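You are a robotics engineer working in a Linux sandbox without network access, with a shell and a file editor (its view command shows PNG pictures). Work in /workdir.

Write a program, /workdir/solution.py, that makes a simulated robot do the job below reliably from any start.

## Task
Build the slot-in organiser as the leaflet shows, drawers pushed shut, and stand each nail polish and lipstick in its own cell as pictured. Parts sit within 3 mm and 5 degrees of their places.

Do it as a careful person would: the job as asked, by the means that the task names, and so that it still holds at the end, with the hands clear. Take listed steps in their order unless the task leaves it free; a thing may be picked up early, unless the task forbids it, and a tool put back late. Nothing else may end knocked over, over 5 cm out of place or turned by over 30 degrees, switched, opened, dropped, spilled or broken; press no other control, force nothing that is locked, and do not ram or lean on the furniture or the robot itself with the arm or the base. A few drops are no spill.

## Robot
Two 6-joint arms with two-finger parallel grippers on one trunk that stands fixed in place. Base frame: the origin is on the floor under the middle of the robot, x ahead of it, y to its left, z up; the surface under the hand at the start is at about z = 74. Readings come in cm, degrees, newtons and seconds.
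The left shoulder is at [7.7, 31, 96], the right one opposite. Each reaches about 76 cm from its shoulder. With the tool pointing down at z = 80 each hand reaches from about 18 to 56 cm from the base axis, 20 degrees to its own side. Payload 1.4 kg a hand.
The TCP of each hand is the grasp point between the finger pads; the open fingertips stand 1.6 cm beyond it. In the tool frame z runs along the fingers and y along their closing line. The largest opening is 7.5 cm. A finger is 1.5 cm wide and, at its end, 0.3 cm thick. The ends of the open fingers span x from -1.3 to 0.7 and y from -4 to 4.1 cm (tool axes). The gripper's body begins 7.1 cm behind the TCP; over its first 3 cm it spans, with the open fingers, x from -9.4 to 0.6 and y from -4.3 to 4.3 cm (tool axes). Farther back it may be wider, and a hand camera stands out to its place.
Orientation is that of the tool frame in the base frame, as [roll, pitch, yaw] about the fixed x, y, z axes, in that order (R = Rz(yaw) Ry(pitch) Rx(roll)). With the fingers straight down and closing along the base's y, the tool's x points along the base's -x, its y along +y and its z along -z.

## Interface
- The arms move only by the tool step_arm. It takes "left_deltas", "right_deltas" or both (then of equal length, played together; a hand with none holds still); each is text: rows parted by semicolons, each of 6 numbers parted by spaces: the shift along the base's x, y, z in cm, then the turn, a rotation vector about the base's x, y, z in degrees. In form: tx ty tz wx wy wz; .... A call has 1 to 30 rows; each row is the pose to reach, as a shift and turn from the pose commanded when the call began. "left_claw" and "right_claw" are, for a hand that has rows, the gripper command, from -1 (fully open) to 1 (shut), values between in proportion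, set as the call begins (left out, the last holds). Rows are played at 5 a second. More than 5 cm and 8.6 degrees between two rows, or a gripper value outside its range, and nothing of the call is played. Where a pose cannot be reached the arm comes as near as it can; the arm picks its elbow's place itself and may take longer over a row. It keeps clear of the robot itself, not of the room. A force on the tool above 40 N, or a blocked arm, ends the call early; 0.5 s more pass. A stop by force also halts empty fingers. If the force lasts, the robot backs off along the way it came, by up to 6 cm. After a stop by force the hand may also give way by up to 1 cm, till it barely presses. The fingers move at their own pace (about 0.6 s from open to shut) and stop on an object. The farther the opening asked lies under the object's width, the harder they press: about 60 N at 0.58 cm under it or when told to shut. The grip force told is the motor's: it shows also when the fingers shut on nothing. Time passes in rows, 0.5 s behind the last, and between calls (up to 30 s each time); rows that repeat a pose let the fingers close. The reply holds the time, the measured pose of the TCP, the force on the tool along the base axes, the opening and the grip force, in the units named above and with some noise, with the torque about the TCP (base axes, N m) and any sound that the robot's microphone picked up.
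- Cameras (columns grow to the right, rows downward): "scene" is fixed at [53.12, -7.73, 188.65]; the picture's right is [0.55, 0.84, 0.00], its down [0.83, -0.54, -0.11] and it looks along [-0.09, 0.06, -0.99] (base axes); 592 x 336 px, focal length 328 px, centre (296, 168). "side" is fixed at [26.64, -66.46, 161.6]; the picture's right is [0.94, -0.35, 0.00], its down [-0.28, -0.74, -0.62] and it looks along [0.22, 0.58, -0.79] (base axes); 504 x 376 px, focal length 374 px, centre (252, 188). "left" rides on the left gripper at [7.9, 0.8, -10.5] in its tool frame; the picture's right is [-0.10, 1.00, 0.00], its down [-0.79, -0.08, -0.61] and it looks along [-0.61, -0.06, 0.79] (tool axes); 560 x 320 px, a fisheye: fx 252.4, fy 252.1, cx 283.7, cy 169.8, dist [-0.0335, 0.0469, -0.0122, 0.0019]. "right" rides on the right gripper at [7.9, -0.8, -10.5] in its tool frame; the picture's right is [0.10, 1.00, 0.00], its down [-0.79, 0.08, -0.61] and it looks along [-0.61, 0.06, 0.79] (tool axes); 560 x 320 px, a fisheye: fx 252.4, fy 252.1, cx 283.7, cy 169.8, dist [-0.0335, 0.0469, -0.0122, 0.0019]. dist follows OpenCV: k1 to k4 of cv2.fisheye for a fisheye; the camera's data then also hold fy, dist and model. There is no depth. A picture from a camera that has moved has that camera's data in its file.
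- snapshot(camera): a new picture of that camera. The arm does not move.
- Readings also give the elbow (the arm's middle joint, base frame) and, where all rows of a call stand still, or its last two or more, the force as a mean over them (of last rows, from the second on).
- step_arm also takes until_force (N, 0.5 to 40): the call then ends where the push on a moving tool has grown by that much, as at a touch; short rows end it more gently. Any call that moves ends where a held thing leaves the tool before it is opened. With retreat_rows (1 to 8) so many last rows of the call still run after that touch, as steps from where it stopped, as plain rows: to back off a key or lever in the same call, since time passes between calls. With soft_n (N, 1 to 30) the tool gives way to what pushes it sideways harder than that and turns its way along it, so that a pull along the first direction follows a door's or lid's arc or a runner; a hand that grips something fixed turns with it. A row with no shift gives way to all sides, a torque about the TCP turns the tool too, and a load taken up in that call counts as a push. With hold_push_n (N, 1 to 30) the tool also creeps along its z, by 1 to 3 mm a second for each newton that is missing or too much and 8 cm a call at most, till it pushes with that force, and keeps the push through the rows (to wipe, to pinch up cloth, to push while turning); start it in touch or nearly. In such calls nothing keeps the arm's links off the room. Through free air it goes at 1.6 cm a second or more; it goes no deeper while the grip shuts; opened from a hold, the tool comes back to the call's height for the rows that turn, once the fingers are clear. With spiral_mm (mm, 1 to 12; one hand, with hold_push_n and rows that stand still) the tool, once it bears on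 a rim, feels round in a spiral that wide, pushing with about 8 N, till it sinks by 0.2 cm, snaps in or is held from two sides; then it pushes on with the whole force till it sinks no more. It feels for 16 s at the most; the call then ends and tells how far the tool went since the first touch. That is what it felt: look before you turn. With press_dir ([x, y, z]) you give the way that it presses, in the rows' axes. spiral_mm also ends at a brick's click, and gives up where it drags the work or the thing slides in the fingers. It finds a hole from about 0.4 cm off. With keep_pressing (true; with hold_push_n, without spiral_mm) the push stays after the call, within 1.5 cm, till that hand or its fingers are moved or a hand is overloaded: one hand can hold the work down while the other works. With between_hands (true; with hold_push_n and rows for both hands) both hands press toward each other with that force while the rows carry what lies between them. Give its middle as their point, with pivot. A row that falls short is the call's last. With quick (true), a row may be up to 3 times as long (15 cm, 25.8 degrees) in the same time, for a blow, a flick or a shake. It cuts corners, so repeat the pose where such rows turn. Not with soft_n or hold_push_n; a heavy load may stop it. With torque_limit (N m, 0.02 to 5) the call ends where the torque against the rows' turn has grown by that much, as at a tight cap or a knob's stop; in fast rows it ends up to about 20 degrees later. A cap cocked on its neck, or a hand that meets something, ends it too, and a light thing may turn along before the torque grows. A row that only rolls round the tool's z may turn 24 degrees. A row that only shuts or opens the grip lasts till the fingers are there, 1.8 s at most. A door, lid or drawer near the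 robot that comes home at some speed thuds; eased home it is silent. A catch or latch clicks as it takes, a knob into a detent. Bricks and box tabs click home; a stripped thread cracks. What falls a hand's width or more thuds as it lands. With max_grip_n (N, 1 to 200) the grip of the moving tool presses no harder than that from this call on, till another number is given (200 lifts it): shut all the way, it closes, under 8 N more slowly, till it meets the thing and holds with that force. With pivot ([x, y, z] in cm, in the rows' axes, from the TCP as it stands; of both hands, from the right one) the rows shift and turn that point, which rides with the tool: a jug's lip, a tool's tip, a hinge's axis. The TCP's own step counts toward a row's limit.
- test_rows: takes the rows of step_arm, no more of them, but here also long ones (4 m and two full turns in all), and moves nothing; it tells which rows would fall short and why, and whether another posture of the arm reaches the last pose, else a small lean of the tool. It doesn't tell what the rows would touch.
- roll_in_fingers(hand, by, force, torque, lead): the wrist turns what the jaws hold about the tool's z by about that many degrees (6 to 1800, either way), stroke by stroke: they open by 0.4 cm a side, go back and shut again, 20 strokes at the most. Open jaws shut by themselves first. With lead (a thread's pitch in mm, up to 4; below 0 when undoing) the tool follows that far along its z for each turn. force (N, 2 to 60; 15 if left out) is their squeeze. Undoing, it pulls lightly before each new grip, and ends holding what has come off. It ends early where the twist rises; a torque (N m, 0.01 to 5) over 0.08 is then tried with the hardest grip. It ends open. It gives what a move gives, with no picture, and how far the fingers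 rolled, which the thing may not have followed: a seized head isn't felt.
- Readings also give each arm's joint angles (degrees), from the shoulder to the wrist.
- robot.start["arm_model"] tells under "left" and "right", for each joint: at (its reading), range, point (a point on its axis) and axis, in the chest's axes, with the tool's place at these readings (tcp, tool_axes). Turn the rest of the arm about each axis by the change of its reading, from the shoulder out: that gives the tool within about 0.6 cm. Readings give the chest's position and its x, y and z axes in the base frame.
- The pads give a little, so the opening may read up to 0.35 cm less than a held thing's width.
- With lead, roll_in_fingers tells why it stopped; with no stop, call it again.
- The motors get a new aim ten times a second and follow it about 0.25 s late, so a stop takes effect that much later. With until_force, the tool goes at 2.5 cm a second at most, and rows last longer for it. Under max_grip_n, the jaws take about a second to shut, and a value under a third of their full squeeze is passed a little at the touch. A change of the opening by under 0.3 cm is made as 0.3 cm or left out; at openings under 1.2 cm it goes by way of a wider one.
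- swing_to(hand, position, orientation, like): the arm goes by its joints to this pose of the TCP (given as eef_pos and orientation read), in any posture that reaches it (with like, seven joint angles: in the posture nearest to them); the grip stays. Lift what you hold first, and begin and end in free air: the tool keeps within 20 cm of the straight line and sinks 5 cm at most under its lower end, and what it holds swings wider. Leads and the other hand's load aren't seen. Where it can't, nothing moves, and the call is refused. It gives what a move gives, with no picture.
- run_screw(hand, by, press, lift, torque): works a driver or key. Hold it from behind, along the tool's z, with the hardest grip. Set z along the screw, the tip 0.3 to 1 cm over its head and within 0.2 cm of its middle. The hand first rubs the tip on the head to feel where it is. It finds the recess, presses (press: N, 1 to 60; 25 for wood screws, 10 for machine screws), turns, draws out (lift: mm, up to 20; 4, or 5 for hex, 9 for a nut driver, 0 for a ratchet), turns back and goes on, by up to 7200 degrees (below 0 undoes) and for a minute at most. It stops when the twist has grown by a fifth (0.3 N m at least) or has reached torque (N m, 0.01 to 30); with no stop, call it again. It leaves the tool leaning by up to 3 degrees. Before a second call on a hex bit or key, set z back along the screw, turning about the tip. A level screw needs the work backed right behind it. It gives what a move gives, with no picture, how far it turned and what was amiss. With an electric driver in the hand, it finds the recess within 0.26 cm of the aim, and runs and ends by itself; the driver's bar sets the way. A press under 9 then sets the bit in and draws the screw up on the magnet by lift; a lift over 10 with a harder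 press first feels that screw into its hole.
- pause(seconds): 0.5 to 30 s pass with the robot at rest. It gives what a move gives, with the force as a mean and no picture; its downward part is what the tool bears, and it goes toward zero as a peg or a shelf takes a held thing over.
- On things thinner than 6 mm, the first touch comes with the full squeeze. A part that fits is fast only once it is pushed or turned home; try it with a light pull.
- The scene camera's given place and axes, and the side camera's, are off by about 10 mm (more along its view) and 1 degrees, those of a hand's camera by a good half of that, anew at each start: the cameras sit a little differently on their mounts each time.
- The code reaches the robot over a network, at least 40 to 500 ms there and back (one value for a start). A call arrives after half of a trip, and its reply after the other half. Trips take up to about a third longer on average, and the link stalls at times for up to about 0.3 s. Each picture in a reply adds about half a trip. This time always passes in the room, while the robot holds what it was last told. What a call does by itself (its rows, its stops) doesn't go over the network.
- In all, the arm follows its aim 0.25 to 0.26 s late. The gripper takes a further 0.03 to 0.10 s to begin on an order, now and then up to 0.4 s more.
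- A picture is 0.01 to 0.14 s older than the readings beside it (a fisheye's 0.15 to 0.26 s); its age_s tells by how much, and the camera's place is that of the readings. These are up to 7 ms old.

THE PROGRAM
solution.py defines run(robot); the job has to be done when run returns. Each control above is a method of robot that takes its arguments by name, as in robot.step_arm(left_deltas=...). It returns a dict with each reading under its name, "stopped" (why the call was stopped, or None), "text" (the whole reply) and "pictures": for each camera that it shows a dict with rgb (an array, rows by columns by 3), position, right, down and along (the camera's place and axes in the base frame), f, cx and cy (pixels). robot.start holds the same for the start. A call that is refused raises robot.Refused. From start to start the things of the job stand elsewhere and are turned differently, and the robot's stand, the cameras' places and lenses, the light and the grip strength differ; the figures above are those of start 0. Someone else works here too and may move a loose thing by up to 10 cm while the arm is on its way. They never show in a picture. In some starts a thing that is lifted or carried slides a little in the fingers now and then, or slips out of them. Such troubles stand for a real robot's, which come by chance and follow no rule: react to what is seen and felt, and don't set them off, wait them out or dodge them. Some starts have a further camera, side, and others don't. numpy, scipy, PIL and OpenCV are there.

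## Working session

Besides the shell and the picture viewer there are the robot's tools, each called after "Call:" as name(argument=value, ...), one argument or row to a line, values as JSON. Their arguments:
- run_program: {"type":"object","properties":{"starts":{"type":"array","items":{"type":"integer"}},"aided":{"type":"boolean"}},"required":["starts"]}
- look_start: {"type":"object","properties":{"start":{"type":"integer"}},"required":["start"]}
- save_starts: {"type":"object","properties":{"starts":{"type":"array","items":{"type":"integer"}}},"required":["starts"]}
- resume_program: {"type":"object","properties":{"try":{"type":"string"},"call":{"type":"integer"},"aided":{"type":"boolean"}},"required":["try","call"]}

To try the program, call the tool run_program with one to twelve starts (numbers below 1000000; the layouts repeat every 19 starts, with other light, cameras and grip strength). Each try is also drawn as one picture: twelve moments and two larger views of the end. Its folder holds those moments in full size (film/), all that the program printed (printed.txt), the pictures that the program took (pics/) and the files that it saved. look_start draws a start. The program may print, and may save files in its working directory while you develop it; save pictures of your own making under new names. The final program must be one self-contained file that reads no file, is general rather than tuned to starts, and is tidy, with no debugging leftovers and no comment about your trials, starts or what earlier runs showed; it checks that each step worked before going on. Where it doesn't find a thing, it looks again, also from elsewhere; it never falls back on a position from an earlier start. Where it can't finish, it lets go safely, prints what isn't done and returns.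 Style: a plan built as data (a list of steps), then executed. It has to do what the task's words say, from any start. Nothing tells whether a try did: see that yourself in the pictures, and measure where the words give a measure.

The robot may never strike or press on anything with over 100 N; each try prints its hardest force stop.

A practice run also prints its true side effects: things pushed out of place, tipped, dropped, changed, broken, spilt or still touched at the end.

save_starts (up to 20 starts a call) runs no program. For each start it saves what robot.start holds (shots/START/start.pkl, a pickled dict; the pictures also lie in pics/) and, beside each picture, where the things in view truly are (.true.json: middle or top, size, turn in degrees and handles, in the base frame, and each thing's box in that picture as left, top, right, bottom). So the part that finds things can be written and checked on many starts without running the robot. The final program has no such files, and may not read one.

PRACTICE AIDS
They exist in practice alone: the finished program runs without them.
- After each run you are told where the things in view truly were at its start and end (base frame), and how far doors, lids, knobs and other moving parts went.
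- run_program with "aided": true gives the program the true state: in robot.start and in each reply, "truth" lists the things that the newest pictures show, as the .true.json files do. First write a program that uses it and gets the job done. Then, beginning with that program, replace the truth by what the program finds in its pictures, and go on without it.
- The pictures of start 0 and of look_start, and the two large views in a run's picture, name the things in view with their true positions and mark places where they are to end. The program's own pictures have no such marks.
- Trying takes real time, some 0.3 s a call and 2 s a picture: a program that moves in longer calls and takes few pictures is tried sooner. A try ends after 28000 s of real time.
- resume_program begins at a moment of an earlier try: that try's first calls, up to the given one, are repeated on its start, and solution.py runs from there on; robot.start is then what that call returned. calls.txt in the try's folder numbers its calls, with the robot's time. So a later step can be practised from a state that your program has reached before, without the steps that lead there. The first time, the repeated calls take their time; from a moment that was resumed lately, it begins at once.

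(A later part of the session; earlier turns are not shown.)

```bash
cd /workdir; wc -l src/*; ls runs | tail -20; cat src/10_geom.py src/30_shapes.py src/35_gripper.py
```

```text
   138 src/10_geom.py
    61 src/20_cam.py
   215 src/30_shapes.py
    57 src/35_gripper.py
   247 src/40_fit.py
   213 src/50_arm.py
   381 src/60_world.py
   207 src/65_find.py
   137 src/70_grasp.py
   150 src/72_motion.py
   169 src/75_survey.py
   129 src/80_strokes.py
   275 src/82_handling.py
   315 src/85_steps.py
    72 src/88_recover.py
    43 src/90_plan.py
  2809 total
026_start16
026_start18
026_start2
026_start4
026_start5
026_start6
026_start7
026_start9
027_start19
027_start20
027_start22
027_start24
027_start27
027_start29
027_start30
027_start31
027_start32
027_start33
027_start35
027_start36
import collections
import functools
import itertools
import math

import cv2
import numpy as np
from scipy import ndimage
from scipy.spatial import ConvexHull, cKDTree
from scipy.spatial.distance import cdist
from scipy.spatial.transform import Rotation

# ----------------------------------------------------------------------------------------------
# Poses: 4 x 4 matrices, in centimetres and degrees
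# ----------------------------------------------------------------------------------------------

RAD = math.pi / 180
UP = np.array([0.0, 0.0, 1.0])


def unit(v):
    v = np.asarray(v, float)
    return v / (np.linalg.norm(v, axis=-1, keepdims=True) + 1e-12)


def ramp(value, low, high):
    return np.clip((value - low) / (high - low), 0, 1)


def rot(vector):
    """The rotation matrix of a rotation vector in degrees."""
    v = np.asarray(vector, float) * RAD
    angle = math.sqrt(v @ v)
    if angle < 1e-12:
        return np.eye(3)
    x, y, z = v / angle
    k = np.array([[0, -z, y], [z, 0, -x], [-y, x, 0]])
    return np.eye(3) + math.sin(angle) * k + (1 - math.cos(angle)) * k @ k


def rotvec(R):
    return Rotation.from_matrix(R).as_rotvec(degrees=True)


def pose(p=(0, 0, 0), R=None):
    T = np.eye(4)
    T[:3, 3] = p
    if R is not None:
        T[:3, :3] = R
    return T


def shift(x=0.0, y=0.0, z=0.0):
    return pose((x, y, z))


def turn(x=0.0, y=0.0, z=0.0):
    return pose(R=rot((x, y, z)))


def flat(x, y, z, yaw):
    return pose((x, y, z), rot((0, 0, yaw)))


def inv(T):
    return pose(-T[:3, :3].T @ T[:3, 3], T[:3, :3].T)


def apply(T, points):
    return np.asarray(points, float) @ T[:3, :3].T + T[:3, 3]


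def moved(T, balls):
    return np.c_[apply(T, balls[:, :3]), balls[:, 3]]


def about(point, vector):
    """The turn by a rotation vector about a point."""
    return pose(point, rot(vector)) @ pose(-np.asarray(point, float))


def rotated(covariance, R):
    both = np.kron(np.eye(2), R)
    return both @ covariance @ both.T


def step(six):
    return pose(six[:3], rot(six[3:]))


def offset(A, B):
    """Shift and turn that lead from A to B, in the axes of A."""
    D = inv(A) @ B
    return np.r_[D[:3, 3], rotvec(D[:3, :3])]


def blend(A, B, share):
    R = rot(share * rotvec(B[:3, :3] @ A[:3, :3].T)) @ A[:3, :3]
    return pose(A[:3, 3] + share * (B[:3, 3] - A[:3, 3]), R)


def apart(A, B):
    """Distance and angle between two poses."""
    d = offset(A, B)
    return np.linalg.norm(d[:3]), np.linalg.norm(d[3:])


def yaw_of(T):
    return math.degrees(math.atan2(T[1, 0], T[0, 0]))


def tilt_of(T):
    return math.degrees(math.acos(min(1.0, max(-1.0, T[2, 2]))))


def levelled(T, like, point):
    """The pose near T that differs from another only by a level shift and a turn about the vertical; a point, given
    in their axes, lies straight over or under where it does at T."""
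    spot = apply(like, point)
    return pose((apply(T, point) - spot) * (1, 1, 0)) @ about(spot, yaw_of(T @ inv(like)) * UP) @ like


def wrap(angle):
    return (angle + 180.0) % 360.0 - 180.0


def skew(v):
    return np.array([[0, -v[2], v[1]], [v[2], 0, -v[0]], [-v[1], v[0], 0]])


def adjoint(T):
    """Carries a small step (cm, degrees) in the axes of T over to the outer axes."""
    A = np.zeros((6, 6))
    A[:3, :3] = A[3:, 3:] = T[:3, :3]
    A[:3, 3:] = skew(T[:3, 3]) @ T[:3, :3] * RAD
    return A


# ----------------------------------------------------------------------------------------------
# Shapes of the parts. Each part's origin is the middle of its underside; x runs along it.
# ----------------------------------------------------------------------------------------------


# Kinds of edge: against whatever lies behind, round a face that is brighter than what adjoins it, round a black cap.
OUTER, BRIGHT, CAP = range(3)


def box(x0, x1, y0, y1, z0, z1):
    return np.array([[min(x0, x1), min(y0, y1), min(z0, z1)], [max(x0, x1), max(y0, y1), max(z0, z1)]], float)


def slab(length, width, z0, z1, x=0.0, y=0.0):
    return box(x - length / 2, x + length / 2, y - width / 2, y + width / 2, z0, z1)


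def corners(b):
    return np.array(list(itertools.product(*b.T)))


class Solid:
    """Boxes with boxes cut out of them; knows its outer edges as short pieces, and what it hides."""

    def __init__(self, material, boxes, cuts=(), rounded=0.0, plain=(), spacing=0.25):
        self.material = material
        self.skin = np.vstack([corners(b) for b in boxes])
        every = np.array(list(boxes) + list(cuts))
        grid = [np.unique(every[:, :, a].round(4)) for a in range(3)]
        middles = np.stack(np.meshgrid(*[(g[1:] + g[:-1]) / 2 for g in grid], indexing="ij"), -1)
        full = np.zeros(middles.shape[:3], bool)
        for index, b in enumerate(every):
            full[((middles > b[0]) & (middles < b[1])).all(-1)] = index < len(boxes)
        self.boxes = np.array(list(self._merged(grid, full)) + list(plain))
        self.hull = np.array([self.boxes[:, 0].min(0), self.boxes[:, 1].max(0)])
        pieces = np.concatenate(list(self._edges(grid, np.pad(full, 1), spacing)))
        for b in boxes if rounded else ():
            off = np.abs(np.abs(pieces[:, :2] - b[:, :2].mean(0)) - (b[1, :2] - b[0, :2]) / 2)
            level = (pieces[:, 2] > b[0, 2] - 1e-3) & (pieces[:, 2] < b[1, 2] + 1e-3)
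            pieces = pieces[~((off < rounded).all(1) & level)]
        if material == "dark":
            pieces = pieces[(np.abs(pieces[:, :2]) > self.hull[1, :2] - 0.01).any(1)]
        self.pieces = pieces

    @staticmethod
    def _merged(grid, full):
        left = full.copy()
        while left.any():
            low = np.argwhere(left)[0]
            high = low + 1
            for a in range(3):
                while high[a] < full.shape[a]:
                    wider = high + (np.arange(3) == a)
                    if not full[tuple(map(slice, low, wider))].all():
                        break
                    high = wider
            left[tuple(map(slice, low, high))] = False
            yield [[grid[a][low[a]] for a in range(3)], [grid[a][high[a]] for a in range(3)]]

    @staticmethod
    def _edges(grid, full, spacing):
        axes = np.eye(3)
        for a, b, c in ((0, 1, 2), (1, 2, 0), (2, 0, 1)):
            cells = full.transpose(a, b, c)
            for j, k, db, dc in itertools.product(range(len(grid[b])), range(len(grid[c])), (0, 1), (0, 1)):
                round_line = cells[1:-1, j:j + 2, k:k + 2]
                runs, _ = ndimage.label((round_line.sum((1, 2)) == 1) & round_line[:, db, dc])
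                for (run,) in ndimage.find_objects(runs):
                    start, end = grid[a][run.start], grid[a][run.stop]
                    count = max(1, round((end - start - 0.2) / spacing))
                    along = start + 0.1 + (np.arange(count) + 0.5) / count * (end - start - 0.2)
                    points = along[:, None] * axes[a] + grid[b][j] * axes[b] + grid[c][k] * axes[c]
                    rest = np.r_[axes[a], (1 - 2 * db) * axes[b], (1 - 2 * dc) * axes[c]]
                    yield np.c_[points, np.tile(rest, (count, 1))]

    def outline(self, eye):
        """Edge pieces facing the eye: points, directions, outward directions, ways into the brighter face, kinds."""
        p, t, n1, n2 = np.split(self.pieces, 4, axis=1)
        sight = unit(eye - p)
        c1, c2 = (n1 * sight).sum(1), (n2 * sight).sum(1)
        first = np.where((c1 > 0) & (c2 > 0), n1[:, 2] + 0.1 * c1 > n2[:, 2] + 0.1 * c2, c1 > c2)
        inward = -np.where(first[:, None], n2, n1)
        crease = (c1 > 0) & (c2 > 0)
        keep = (np.maximum(c1, c2) > 0) & ~(crease & (np.abs(t[:, 2]) > 0.5) & (np.minimum(c1, c2) < 0.15))
        keep &= ~crease | (self.material != "dark")
        bright = crease | (self.material in ("white", "rose")) & (np.where(first, n1[:, 2], n2[:, 2]) > 0.5)
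        return p[keep], t[keep], (n1 + n2)[keep], inward[keep], np.where(bright, BRIGHT, OUTER)[keep]

    def hides(self, eye, points):
        """Which points lie behind the part as seen from the eye (all in the part's axes)."""
        way = points - eye
        way = 1 / np.where(np.abs(way) < 1e-9, 1e-9, way)
        hidden = self._hit(self.hull[None], eye, way)
        if hidden.any():
            hidden[hidden] = self._hit(self.boxes, eye, way[hidden])
        return hidden

    @staticmethod
    def _hit(boxes, eye, reciprocal):
        a = (boxes[None, :, 0] - eye) * reciprocal[:, None]
        b = (boxes[None, :, 1] - eye) * reciprocal[:, None]
        enter, leave = np.minimum(a, b).max(-1), np.maximum(a, b).min(-1)
        return ((enter < leave) & (enter < 1) & (leave > 0)).any(1)


class Round:
    """A stack of upright cylinders, each given as (radius, z from, z to, whether it has the part's colour), on a
    foot of its own radius."""

    def __init__(self, material, foot, *drums):
        self.material, self.foot, self.drums = material, foot, drums
        self.boxes = np.array([slab(2 * r, 2 * r, z0, z1) for r, z0, z1, _ in drums])
        self.hull = np.array([self.boxes[:, 0].min(0), self.boxes[:, 1].max(0)])
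        radius, z0, z1, _ = drums[0]
        self.skin = np.array([(radius * math.cos(a), radius * math.sin(a), z)
                              for a in np.arange(12) * math.pi / 6 for z in (z0, z1)])

    def outline(self, eye):
        """As for a solid: the two flanks of each cylinder, the rim of its top and the near rim of the foot.
        The near rim of a black cap does not show."""
        pieces, bearing, far = [], math.atan2(eye[1], eye[0]), math.hypot(eye[0], eye[1])
        for radius, z0, z1, coloured in self.drums:
            seen = math.acos(min(1.0, radius / max(far, 1e-6)))
            for angle in (bearing - seen, bearing + seen) if seen else ():
                out = np.array([math.cos(angle), math.sin(angle), 0])
                pieces += [np.r_[radius * out + z * UP, UP, out, -out, not coloured]
                           for z in np.arange(z0 + 0.15, z1 - 0.1, 0.2)]
            for angle in np.arange(0, 2 * math.pi, 0.2 / radius):
                out = np.array([math.cos(angle), math.sin(angle), 0])
                near = bool(abs(wrap((angle - bearing) / RAD)) * RAD < seen)
                top, foot = (radius * out + z1 * UP, out + UP), (self.foot * out + 0.05 * UP, out - UP)
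                for point, way in [top] * (coloured or not near) + [foot] * (coloured and near):
                    pieces.append(np.r_[point, np.cross(UP, out), way, -out, not coloured])
        pieces = np.array(pieces).reshape(-1, 13)
        return (*np.split(pieces[:, :12], 4, axis=1), np.where(pieces[:, 12], CAP, OUTER))

    def hides(self, eye, points):
        """As for a solid; the rounded foot hides nothing."""
        way, hidden = points - eye, np.zeros(len(points), bool)
        a, b = (way[:, :2] ** 2).sum(1) + 1e-12, way[:, :2] @ eye[:2]
        rise = np.where(np.abs(way[:, 2]) < 1e-9, 1e-9, way[:, 2])
        for radius, z0, z1, _ in self.drums:
            z0 = max(z0, 1.0)
            root = np.sqrt(np.maximum(b * b - a * (eye[:2] @ eye[:2] - radius**2), 0))
            low, high = (z0 - eye[2]) / rise, (z1 - eye[2]) / rise
            enter = np.maximum((-b - root) / a, np.minimum(low, high))
            leave = np.minimum((-b + root) / a, np.maximum(low, high))
            hidden |= (enter < leave) & (enter < 1) & (leave > 0)
        return hidden


BASE_TOP, GROOVE_FLOOR, GROOVE_X, GROOVE_Y, SIDE_Y, SLOT = 1.6, 0.8, 8.9, 3.7, 0.1, 0.65
DECK_FLOOR, DECK_TOP, CELL_X, NOTCH = 1.0, 3.4, 4.4, 0.46


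def grooves(z0, z1):
    return [slab(20.26, SLOT, z0, z1, y=GROOVE_Y)] + [slab(SLOT, 9.86, z0, z1, s * GROOVE_X, SIDE_Y) for s in (-1, 1)]


BASE = Solid("wood", [slab(21.4, 11.6, 0, BASE_TOP)], grooves(GROOVE_FLOOR, BASE_TOP), 0.5,
             plain=[box(-0.2, 0.2, -4.6, 3.2, BASE_TOP, 2.0)])
DECK = Solid("wood", [slab(21.4, 11.6, 0, DECK_FLOOR), slab(18.8, 9.4, DECK_FLOOR, DECK_TOP)],
             [slab(17.2, 7.8, DECK_FLOOR, DECK_TOP), slab(17.8, NOTCH, DECK_FLOOR, DECK_TOP)]
             + [slab(NOTCH, 8.4, DECK_FLOOR, DECK_TOP, i * CELL_X) for i in (-1, 0, 1)], 0.5)
BUILT = Solid("wood", [slab(21.4, 11.6, 0, BASE_TOP), slab(21.4, 11.6, 6.2, 7.2), slab(18.8, 9.4, 7.2, 9.6)],
              [slab(17.2, 7.8, 7.2, 9.6)], 0.5)
BACK = Solid("white", [slab(20.2, 0.6, 0, 6)], [slab(SLOT, 0.6, 3, 6, s * GROOVE_X) for s in (-1, 1)])
SIDE = Solid("white", [slab(9.8, 0.6, 0, 6)], [slab(SLOT, 0.6, 0, 3, GROOVE_Y - SIDE_Y)])
LONG = Solid("white", [slab(17.7, 0.4, 0, 3)], [slab(NOTCH, 0.4, 1.5, 3, i * CELL_X) for i in (-1, 0, 1)])
SHORT = Solid("white", [slab(8.3, 0.4, 0, 3)], [slab(NOTCH, 0.4, 0, 1.5)])
DRAWER = Solid("rose", [box(-4.1, 4.1, -3.32, 4.9, 0, 4.4)], [box(-3.8, 3.8, -3.02, 4.6, 0.3, 4.4)], 0.15,
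               plain=[box(-0.7, 0.7, -4.9, -3.32, 1.5, 2.9)])
POLISH, LIPSTICK = [1.22, (1.53, 0, 3.45, True), (0.71, 4.5, 7.85, False)], [1.02, (1.09, 0, 7.4, True)]
BAND = 2.5

# The rack is a tray with a rail for each flat part: the part's shape and its place along and across the tray.
TRAY_FLOOR, RAIL = 0.5, 0.8
RAILS = {"back panel": (BACK, 0, 12.25), "left side": (SIDE, -6.3, 7.85), "right side": (SIDE, 6.3, 7.85),
         "long divider": (LONG, 0, 3.45), "left divider": (SHORT, -6, -0.75), "right divider": (SHORT, 6, -0.75),
         "middle divider": (SHORT, 0, -4.95)}


def tray(rails=()):
    ribs = [slab(1.2 * shape.hull[1, 0], 0.3, TRAY_FLOOR, TRAY_FLOOR + RAIL, x, y + side * (shape.hull[1, 1] + 0.25))
            for shape, x, y in rails for side in (-1, 1)]
    return Solid("dark", [slab(26, 32, 0, 1)], [slab(25.2, 31.2, TRAY_FLOOR, 1)], 1.5, ribs, 0.5)


TRAY, RACK = tray(), tray(RAILS.values())

# The cells as the leaflet shows them from above, knobs at the bottom: the back row and the front row, from the left.
POLISHES = [colour + " polish" for colour in ("teal", "yellow", "blue", "green")]
LIPSTICKS = [colour + " lipstick" for colour in ("red", "pink", "purple", "orange")]
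DRAWERS = ["first drawer", "second drawer"]
SHAPES = {"rack": RACK, "tray": TRAY, "deck": DECK, "base": BASE, **{name: DRAWER for name in DRAWERS},
          **{name: rail[0] for name, rail in RAILS.items()},
          **{name: Round(name.split()[0], *POLISH) for name in POLISHES},
          **{name: Round(name.split()[0], *LIPSTICK) for name in LIPSTICKS}}

# Where each part belongs: the part that carries it, and its pose on that part.
DECK_GROOVE, CELL_Y, CELLS = 0.6, 2.05, (-6.55, -2.2, 2.2, 6.55)
PLACES = {"back panel": ("base", flat(0, GROOVE_Y, GROOVE_FLOOR, 0)),
          "left side": ("base", flat(-GROOVE_X, SIDE_Y, GROOVE_FLOOR, 90)),
          "right side": ("base", flat(GROOVE_X, SIDE_Y, GROOVE_FLOOR, 90)),
          "deck": ("base", shift(z=GROOVE_FLOOR + 6 - DECK_GROOVE)),
          "first drawer": ("base", shift(-4.39, -1.5, BASE_TOP)),
          "second drawer": ("base", shift(4.39, -1.5, BASE_TOP)),
          "long divider": ("deck", shift(z=DECK_FLOOR)),
          "left divider": ("deck", flat(-CELL_X, 0, DECK_FLOOR, 90)),
          "right divider": ("deck", flat(CELL_X, 0, DECK_FLOOR, 90)),
          "middle divider": ("deck", flat(0, 0, DECK_FLOOR, 90)),
          **{name: ("deck", shift(x, CELL_Y, DECK_FLOOR)) for name, x in zip(POLISHES, CELLS)},
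          **{name: ("deck", shift(x, -CELL_Y, DECK_FLOOR)) for name, x in zip(LIPSTICKS, CELLS)}}




class Convex:
    """A convex lump that hides what lies behind it."""

    def __init__(self, points, margin=0.0):
        self.points = np.array(points)
        planes = np.unique(ConvexHull(points).equations.round(5), axis=0)
        self.normals, self.limits = planes[:, :3], margin - planes[:, 3]

    def hides(self, eye, points):
        slope, room = (points - eye) @ self.normals.T, self.limits - self.normals @ eye
        share = room / np.where(np.abs(slope) < 1e-9, 1e-9, slope)
        enter = np.where(slope < 0, share, -np.inf).max(1)
        leave = np.where(slope >= 0, share, np.inf).min(1)
        return (enter < leave) & (enter < 1) & (leave > 0)


# A finger in the tool's axes, y measured from its inner face: (x from, x to, thickness, z) from the tip back,
# and the line that its outline takes for the hand's own camera.
FINGER = [(-0.7, 0.62, 0.28, 1.55), (-2.95, 0.66, 0.75, -1.23), (-6.3, 0.68, 2.5, -5.3), (-7.8, 0.68, 2.6, -7.1)]
FINGER_OUTLINE = [(-4.71, 0.18, -3.4), (-0.84, 0, 1.34), (0.57, 0, 1.54), (0.63, 0.27, 1.53), (0.66, 0.75, -1.23),
                  (0.68, 2.1, -4.5)]
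TIP, OPEN = 1.55, 7.5


class Fingers:
    """The outline of both fingers at one opening."""

    def __init__(self, opening):
        pieces = []
        for side in (-1, 1):
            line = (np.array(FINGER_OUTLINE) + (0, opening / 2, 0)) * (1, side, 1)
            for a, b, way in zip(line, line[1:], (1, 1, 0, -1, -1)):
                shares = np.linspace(0.1, 0.9, int(np.linalg.norm(b - a) / 0.15)) if way else (0.4, 0.6)
                inward = (0, way * side, 0) if way else -UP
                pieces += [np.r_[a + share * (b - a), unit(b - a), inward] for share in shares]
        self.points, self.runs, self.inward = np.split(np.array(pieces), 3, axis=1)
        self.material = "dark"

    def outline(self, eye):
        return self.points, self.runs, -self.inward, self.inward, np.full(len(self.points), OUTER)


class Gripper:
    """A gripper at one opening, as far as it hides things."""

    def __init__(self, opening, margin=0.12):
        self.lumps = []
        for side in (-1, 1):
            rings = [[(x, side * (opening / 2 + y), z) for x in (x0, x1) for y in (0, thick)]
                     for x0, x1, thick, z in FINGER]
            self.lumps += [Convex(rings[0] + rings[1], margin), Convex(sum(rings[1:], []), margin)]
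        self.lumps.append(Convex(corners(box(-9.4, 0.7, -4.6, 4.6, -16, -6.0)), margin))

    def hides(self, eye, points):
        return np.any([lump.hides(eye, points) for lump in self.lumps], 0)
```

```bash
cd /workdir; cat src/70_grasp.py src/72_motion.py
```

```text
# ----------------------------------------------------------------------------------------------
# Ways to hold each kind of part
# ----------------------------------------------------------------------------------------------


def grasp(point, yaw=0.0, lean=0.0, slant=0.0):
    """The tool's pose with the fingertips at a point. At yaw 0 the fingers close along y; they lean in the plane
    of their pads and slant out of it."""
    return pose(point) @ turn(z=yaw) @ turn(x=slant) @ turn(y=lean) @ DOWN @ shift(z=-TIP)


class Grasps:
    """The grasps of one kind of part. Each spot is (point, yaw, cost); turns are those that leave the part alike.
    Fingers that slant turn the part as they shut, which may press its far edge down by no more than the dip.
    `place` gives the fingertips' point for a spot's point and a lean."""

    def __init__(self, shape, spots, width, opening, slant=0, turns=(0,), ease=1.0, dip=np.inf,
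                 leans=range(-40, 41, 5), place=lambda point, lean: point):
        self.width, self.opening = width, opening
        bulk = hand_balls(opening)[hand_balls(opening)[:, 3] > 1]
        rows = [(place(point, lean), yaw + flip, lean, cost + (lean / 18) ** 2)
                for point, yaw, cost in spots for flip in (0, 180)[:1 + (len(turns) < 3)] for lean in leans]
        rows = [row for row in rows if gaps_to_boxes(moved(grasp(*row[:3]), bulk), np.eye(4), shape.boxes).min() > 0.6]
        slants = np.linspace(-slant, slant, 9 if slant else 1)
        self.points, self.costs = np.array([row[0] for row in rows]), np.array([row[3] for row in rows])
        self.held = np.array([grasp(*row[:3]) for row in rows])
        self.taken = np.array([[grasp(*row[:3], angle) for angle in slants] for row in rows])
        fingers = hand_balls(opening)[hand_balls(opening)[:, 3] < 1]
        gaps = [[gaps_to_boxes(moved(T, fingers), np.eye(4), shape.boxes).min() for T in row] for row in self.taken]
        dips = np.array([[-apply(T @ inv(held), corners(shape.hull))[:, 2].min() for T in row]
                         for held, row in zip(self.held, self.taken)])
        self.slant_costs = np.where(dips > dip, np.inf, (slants / 7) ** 2 / ease + 6 * ramp(np.array(gaps), 0.1, -0.4))
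        self.turns = np.array([turn(z=angle) for angle in turns])


def along_top(xs, z):
    return [((x, 0, z), 0, 0.15 * abs(x)) for x in xs]


def on_axis(*heights):
    return [((0, 0, z), 0, 0) for z in heights]


def grounded(point, lean):
    """The fingertips stand on the point with their lowest corner."""
    return point + 0.65 * abs(math.sin(lean * RAD)) * UP


def beyond_axis(point, lean):
    """The fingertips reach a little beyond the axis of a bottle that lies."""
    return np.add(point, (-math.copysign(0.4, lean), 0, 0))


# The base is held by the lip outside a groove, with one finger in that groove.
LIPS = [((x, 5.04, GROOVE_FLOOR), 0, 0.1 * abs(x)) for x in (-6, 0, 6)]
LIPS += [((x, y, GROOVE_FLOOR), 90, 0.6) for x in (-10.24, 10.24) for y in (-2.5, 1)]
BOTH_WAYS, ALL_ROUND = (0, 180), range(0, 360, 15)
BOTTLES = [(SHAPES[name], on_axis(5.8), on_axis(6.0), 1.48, 3.6) for name in POLISHES]
BOTTLES += [(SHAPES[name], on_axis(5.2), on_axis(4.8, 2.0), 2.2, 4.0) for name in LIPSTICKS]
GRASPS = {
    BACK: Grasps(BACK, along_top((-6, -3, 0, 3, 6), 4.0), 0.6, 3.0, 12, BOTH_WAYS),
    SIDE: Grasps(SIDE, along_top((-2.5, 0, 1.2), 4.0), 0.6, 3.0, 12),
    LONG: Grasps(LONG, along_top((-6.5, -2.2, 2.2, 6.5), 1.8), 0.4, 2.5, 12, BOTH_WAYS),
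    SHORT: Grasps(SHORT, along_top((-2.1, 2.1), 1.9), 0.4, 2.5, 12, BOTH_WAYS),
    DECK: Grasps(DECK, [((x, -4.3, 1.7), 0, 0.4 * abs(x)) for x in (-2.2, 0, 2.2)], 0.8, 3.2, 36, ease=6, dip=1.7),
    DRAWER: Grasps(DRAWER, [((0, -3.17, 3.15), 0, 0)], 0.3, 2.8, 24, ease=3, dip=1.7),
    BASE: Grasps(BASE, LIPS, 1.6, 2.4, 8, place=grounded),
    RACK: Grasps(RACK, [((0, RAILS["middle divider"][2], TRAY_FLOOR), 0, 0)], 1.4, 3.0, 16),
    **{shape: Grasps(shape, spots, width, opening, 0, ALL_ROUND) for shape, spots, _, width, opening in BOTTLES}}
LYING_GRASPS = {shape: Grasps(shape, spots, width, opening, 0, ALL_ROUND, place=beyond_axis,
                              leans=[side * lean for side in (-1, 1) for lean in (50, 55, 60, 75, 90, 105, 120)])
                for shape, _, spots, width, opening in BOTTLES}

# How far a planned pose keeps from the limits of reach: if there is a choice, as a rule, and at a pinch.
AMPLE, SPARE, BARELY = 2.2, 0.7, 0.1

# A way to carry a part: the arm, the grasp, and the part's turn and the slant as it is taken and its turn as it is set.
Hold = collections.namedtuple("Hold", "cost arm index take slant give")


def strain(arm, poses, lift=0.0, margin=SPARE):
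    """How much it costs an arm to be at true poses, and above them by a lift; infinite where it cannot."""
    slack = arm.slack(arm.reading(poses))
    if lift:
        slack = np.minimum(slack, arm.slack(arm.reading(shift(z=lift) @ poses)))
    lowest = (poses[..., 2, :3] @ BULK[:, :3].T - BULK[:, 3]).min(-1) + poses[..., 2, 3]
    return np.where((slack > margin) & (lowest > TABLE), 2.0 / np.maximum(slack - margin + SPARE, SPARE) ** 2, np.inf)


def taking(arm, ways, T, margin=SPARE):
    """The costs of taking a part that stands at one pose or many, by turn, grasp and slant."""
    poses = T[..., None, None, None, :, :] @ (ways.turns[:, None, None] @ ways.taken)
    return 2 * strain(arm, poses, 2, min(margin, 2.0)) + ways.slant_costs


def giving(arm, ways, frames, courses, margin=SPARE):
    """The costs of bringing a part along the easiest of some courses (lists of offsets from one frame or many), by
    turn and grasp."""
    frames, held = frames[..., None, None, :, :], ways.turns[:, None] @ ways.held
    costs = [np.max([strain(arm, frames @ (at @ held), 0, margin) for at in course], 0) for course in courses]
    return 6 * np.min(costs, 0)


def shyness(thing, grips):
    """A cost for grips that are like those with which a thing was missed."""
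    return sum(5 * ramp(np.einsum("...ij,ij->...", grips[..., :3, :3], grip[:3, :3]), 2.85, 3) for grip in thing.missed)


def crowding(world, costs, poses, opening, but):
    """Adds to finite costs for a hand that comes close to other things; infinite where it touches them."""
    costs, finite = costs.copy(), np.isfinite(costs)
    if finite.any():
        gap = world.room(poses[finite], hand_balls(opening), but)
        costs[finite] += np.where(gap > 0.1, 0.8 / np.maximum(gap, 0.1), np.inf)
    return costs


def choose(world, thing, frame, courses, but=(), margin=SPARE):
    """The best way to carry a thing from where it stands along a course in a frame, or None."""
    ways, holds, but = thing.ways, [], [thing, *but]
    grips = ways.turns[:, None, None] @ ways.taken
    for arm in world.arms:
        take = taking(arm, ways, thing.T, margin) + shyness(thing, grips)
        give = giving(arm, ways, frame, courses, margin)
        rough = take.min((0, 2)) + give.min(0) + ways.costs
        idle = np.argsort(rough)[min(40, np.isfinite(rough).sum()):]
        take[:, idle], give[:, idle] = np.inf, np.inf
        take = crowding(world, take, thing.T @ grips, ways.opening, but)
        give = crowding(world, give, frame @ courses[0][-1] @ ways.turns[:, None] @ ways.held, ways.width + 1.2, but)
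        total = take.min((0, 2)) + give.min(0) + ways.costs
        index = np.argmin(total)
        turned, slant = np.unravel_index(np.argmin(take[:, index]), take[:, index].shape)
        holds.append(Hold(total[index], arm, index, ways.turns[turned], slant, ways.turns[np.argmin(give[:, index])]))
    best = min(holds, key=lambda hold: hold.cost)
    return best if np.isfinite(best.cost) else None


# ----------------------------------------------------------------------------------------------
# Ways through the room, and places to look from
# ----------------------------------------------------------------------------------------------

LIFTS = sorted(itertools.product((0, 4, 8, 13, 19), repeat=2), key=sum)
ARMS_APART, CLEARANCE = 7.5, 3.0
ASTRAY = np.array([(2.3 * math.cos(angle), 2.3 * math.sin(angle), 0, 0) for angle in np.arange(8) * math.pi / 4])
AIMS = np.array([turn(z=bearing) @ turn(y=tilt) @ turn(z=roll) @ DOWN for bearing in range(0, 360, 20)
                 for tilt in (10, 25, 40, 55, 70, 82) for roll in range(0, 360, 30)])


class NoWay(Failed):
    """A move that was not begun, for want of a clear way."""


def by_joints(arm, waypoints):
    """True poses, a few degrees of the joints apart, through some waypoints."""
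    joints = [np.clip(arm.solve(arm.reading(T))[0], *LIMITS.T) for T in waypoints]
    poses = []
    for a, b in zip(joints, joints[1:]):
        count = math.ceil(np.abs((b - a) / (3, 3, 3, 5, 5, 8)).max() - 1e-3)
        poses += [arm.true(arm.links(q)[0]) for q in np.linspace(a, b, count + 1)[1:]]
    return poses or [waypoints[-1]]


def between_arms(world, arm, poses):
    """The gap to the other arm at each pose."""
    other = world.other(arm)
    balls = other.laden(other.T)
    return np.array([gaps_to_balls(arm.laden(T), balls).min() for T in poses])


def detours(arm, start, goal):
    """Waypoints to try between two poses: lifts first, then the tucked posture, then ways round at random."""
    def beside(T, way):
        return arm.within_reach(pose(way) @ T) if np.any(way) else T

    for up, down in LIFTS:
        yield [beside(start, up * UP), beside(goal, down * UP)]
    tucked = np.r_[arm.solve(arm.aim)[0][0] / 2 + arm.solve(goal)[0][0] / 2, REST[1:]]
    for lift in (0, 5, 12):
        yield [beside(start, lift * UP), arm.true(arm.links(tucked)[0]), beside(goal, lift * UP)]
    for first, second in np.random.default_rng(0).normal(5 * UP, 7, (50, 2, 3)):
        yield [beside(start, first), beside(goal, second * (0.5, 0.5, 1))]


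def route(world, arm, goal, alone):
    """The lowest way to a pose that keeps well clear of everything, or else the clearest; None if all touch."""
    def gaps(poses):
        gap = world.gaps(np.vstack([arm.laden(T) for T in poses])).reshape(len(poses), -1).min(1)
        return gap if alone else np.minimum(gap, between_arms(world, arm, poses) - ARMS_APART + CLEARANCE)

    start, best = arm.true(arm.aim), (-np.inf, None)
    ends = gaps([start, goal])
    for count, way in enumerate(detours(arm, start, goal)):
        if best[0] > 0 or best[1] and count > len(LIFTS) + 2:
            break
        poses = by_joints(arm, [start, *way, goal])
        gone = cdist([T[:3, 3] for T in poses], [start[:3, 3], goal[:3, 3]])
        gap, wanted = gaps(poses), np.minimum(CLEARANCE, (ends + 0.3 * gone).min(1)) - 0.25
        if (gap > np.minimum(0.4, wanted)).all() and (gap - wanted).min() > best[0]:
            best = ((gap - wanted).min(), poses)
    return best[1]


def travel(world, arm, goal):
    """Takes a hand to a pose by a clear way; an empty other hand makes room."""
    other = world.other(arm)
    poses = route(world, arm, goal, alone=not other.holds and not resting(other))
    if not poses:
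        raise NoWay(f"no clear way for the {arm.name} hand")
    make_room(world, arm, poses)
    arm.trim *= 0.5
    world.glide(arm, poses, 3.0, 7.0, learning=0)


def approach(world, arm, T):
    """Takes a hand towards a pose. After a long way without a look it stops as far above it as it takes to be off
    sideways without touching anything."""
    def safe(stage):
        return world.gaps_to_things((arm.laden(stage) + ASTRAY[:, None]).reshape(-1, 4)).min() > 0.3

    stages = [arm.within_reach(shift(z=lift) @ T) for lift in (0, 2, 4, 6, 8, 10)]
    far = apart(arm.true(arm.seen_at), T)
    stages = filter(safe, stages) if far[0] > 10 or far[1] > 25 else iter(stages)
    travel(world, arm, next(stages, arm.within_reach(T)))


def resting(arm):
    return np.abs(arm.joints - REST).max() < 5


def rest(world, arm):
    if not resting(arm):
        poses = route(world, arm, arm.true(arm.links(REST)[0]), alone=False)
        if not poses:
            raise NoWay(f"no clear way back for the {arm.name} hand")
        world.move(arm, poses, 3.0, 7.0, rest=2)


def make_room(world, arm, poses):
    """Sends the other hand to its rest if it is close to where this one is going to work."""
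    if not world.other(arm).holds and between_arms(world, arm, poses).min() < ARMS_APART + 1:
        rest(world, world.other(arm))


def vantages(world, arm, points, far=24.0, height=50.0, across=None, spare=()):
    """Poses, with their costs, from which a hand's camera sees points from about this far and this many degrees
    above, if it can along a level direction, and that leave room for the other hand at some spare poses."""
    target, other, hand = points.mean(0), world.other(arm), hand_balls(OPEN)
    poses = np.vstack([pose(target) @ AIMS @ shift(0.45 * d - 7.9, 0, 10.5 - 0.89 * d)
                       for d in far + np.array([-3, 2, 8, 15])])
    sight, joints = target - (poses @ arm.mount)[:, :3, 3], arm.solve(poses)[0]
    distance = np.linalg.norm(sight, axis=1)
    costs = strain(arm, poses) + np.abs(distance - far) / 6 + np.abs(joints[:, 5] - arm.joints[5]) / 200
    costs += ((np.arcsin(-sight[:, 2] / distance) / RAD - height) / 20) ** 2 + np.maximum(joints[:, 0] - 45, 0) / 10
    if across is not None:
        costs += 2.5 * (1 - np.abs(unit(sight[:, :2]) @ unit(across[:2])))
    screens = [(thing.shape, thing.T) for thing in world.near(target, 10)]
    order, busy, found = np.argsort(costs)[:np.isfinite(costs).sum()], np.zeros((0, 4)), []
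    if other.holds or len(spare):
        screens.append((Gripper(other.opening), other.T))
        busy = np.vstack([other.laden(T) for T in [other.T, *spare]])
        for ball in hand[hand[:, 3] > 2]:
            spots = np.c_[poses[order, :3, :3] @ ball[:3] + poses[order, :3, 3], np.full(len(order), ball[3])]
            order = order[gaps_to_balls(spots, busy) > ARMS_APART + 0.5]
    for k in order[:400][world.room(poses[order[:400]], hand) > 3]:
        if len(found) < 60 and not (len(busy) and gaps_to_balls(arm.balls(poses[k], OPEN), busy).min() < ARMS_APART + 0.5):
            eye = (poses[k] @ arm.mount)[:3, 3]
            hidden = np.any([shape.hides(apply(inv(T), eye), apply(inv(T), points)) for shape, T in screens], 0)
            found.append((costs[k] + 5 * np.mean(hidden), arm, poses[k]))
    return found


def look_from(world, arms, points, **wishes):
    """Takes the hand that does it best to a place from which it sees points."""
    places, tried = [place for arm in arms for place in vantages(world, arm, points, **wishes)], []
    for _, arm, T in sorted(places, key=lambda place: place[0]):
        if len(tried) < 6 and all(apart(T, U)[0] > 6 for U in tried):
            tried.append(T)
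            try:
                travel(world, arm, T)
            except (NoWay, Blocked):
                continue
            if not arm.holds:
                world.grip(arm, OPEN)
            return arm
    raise NoWay("there is no place to look from")
```

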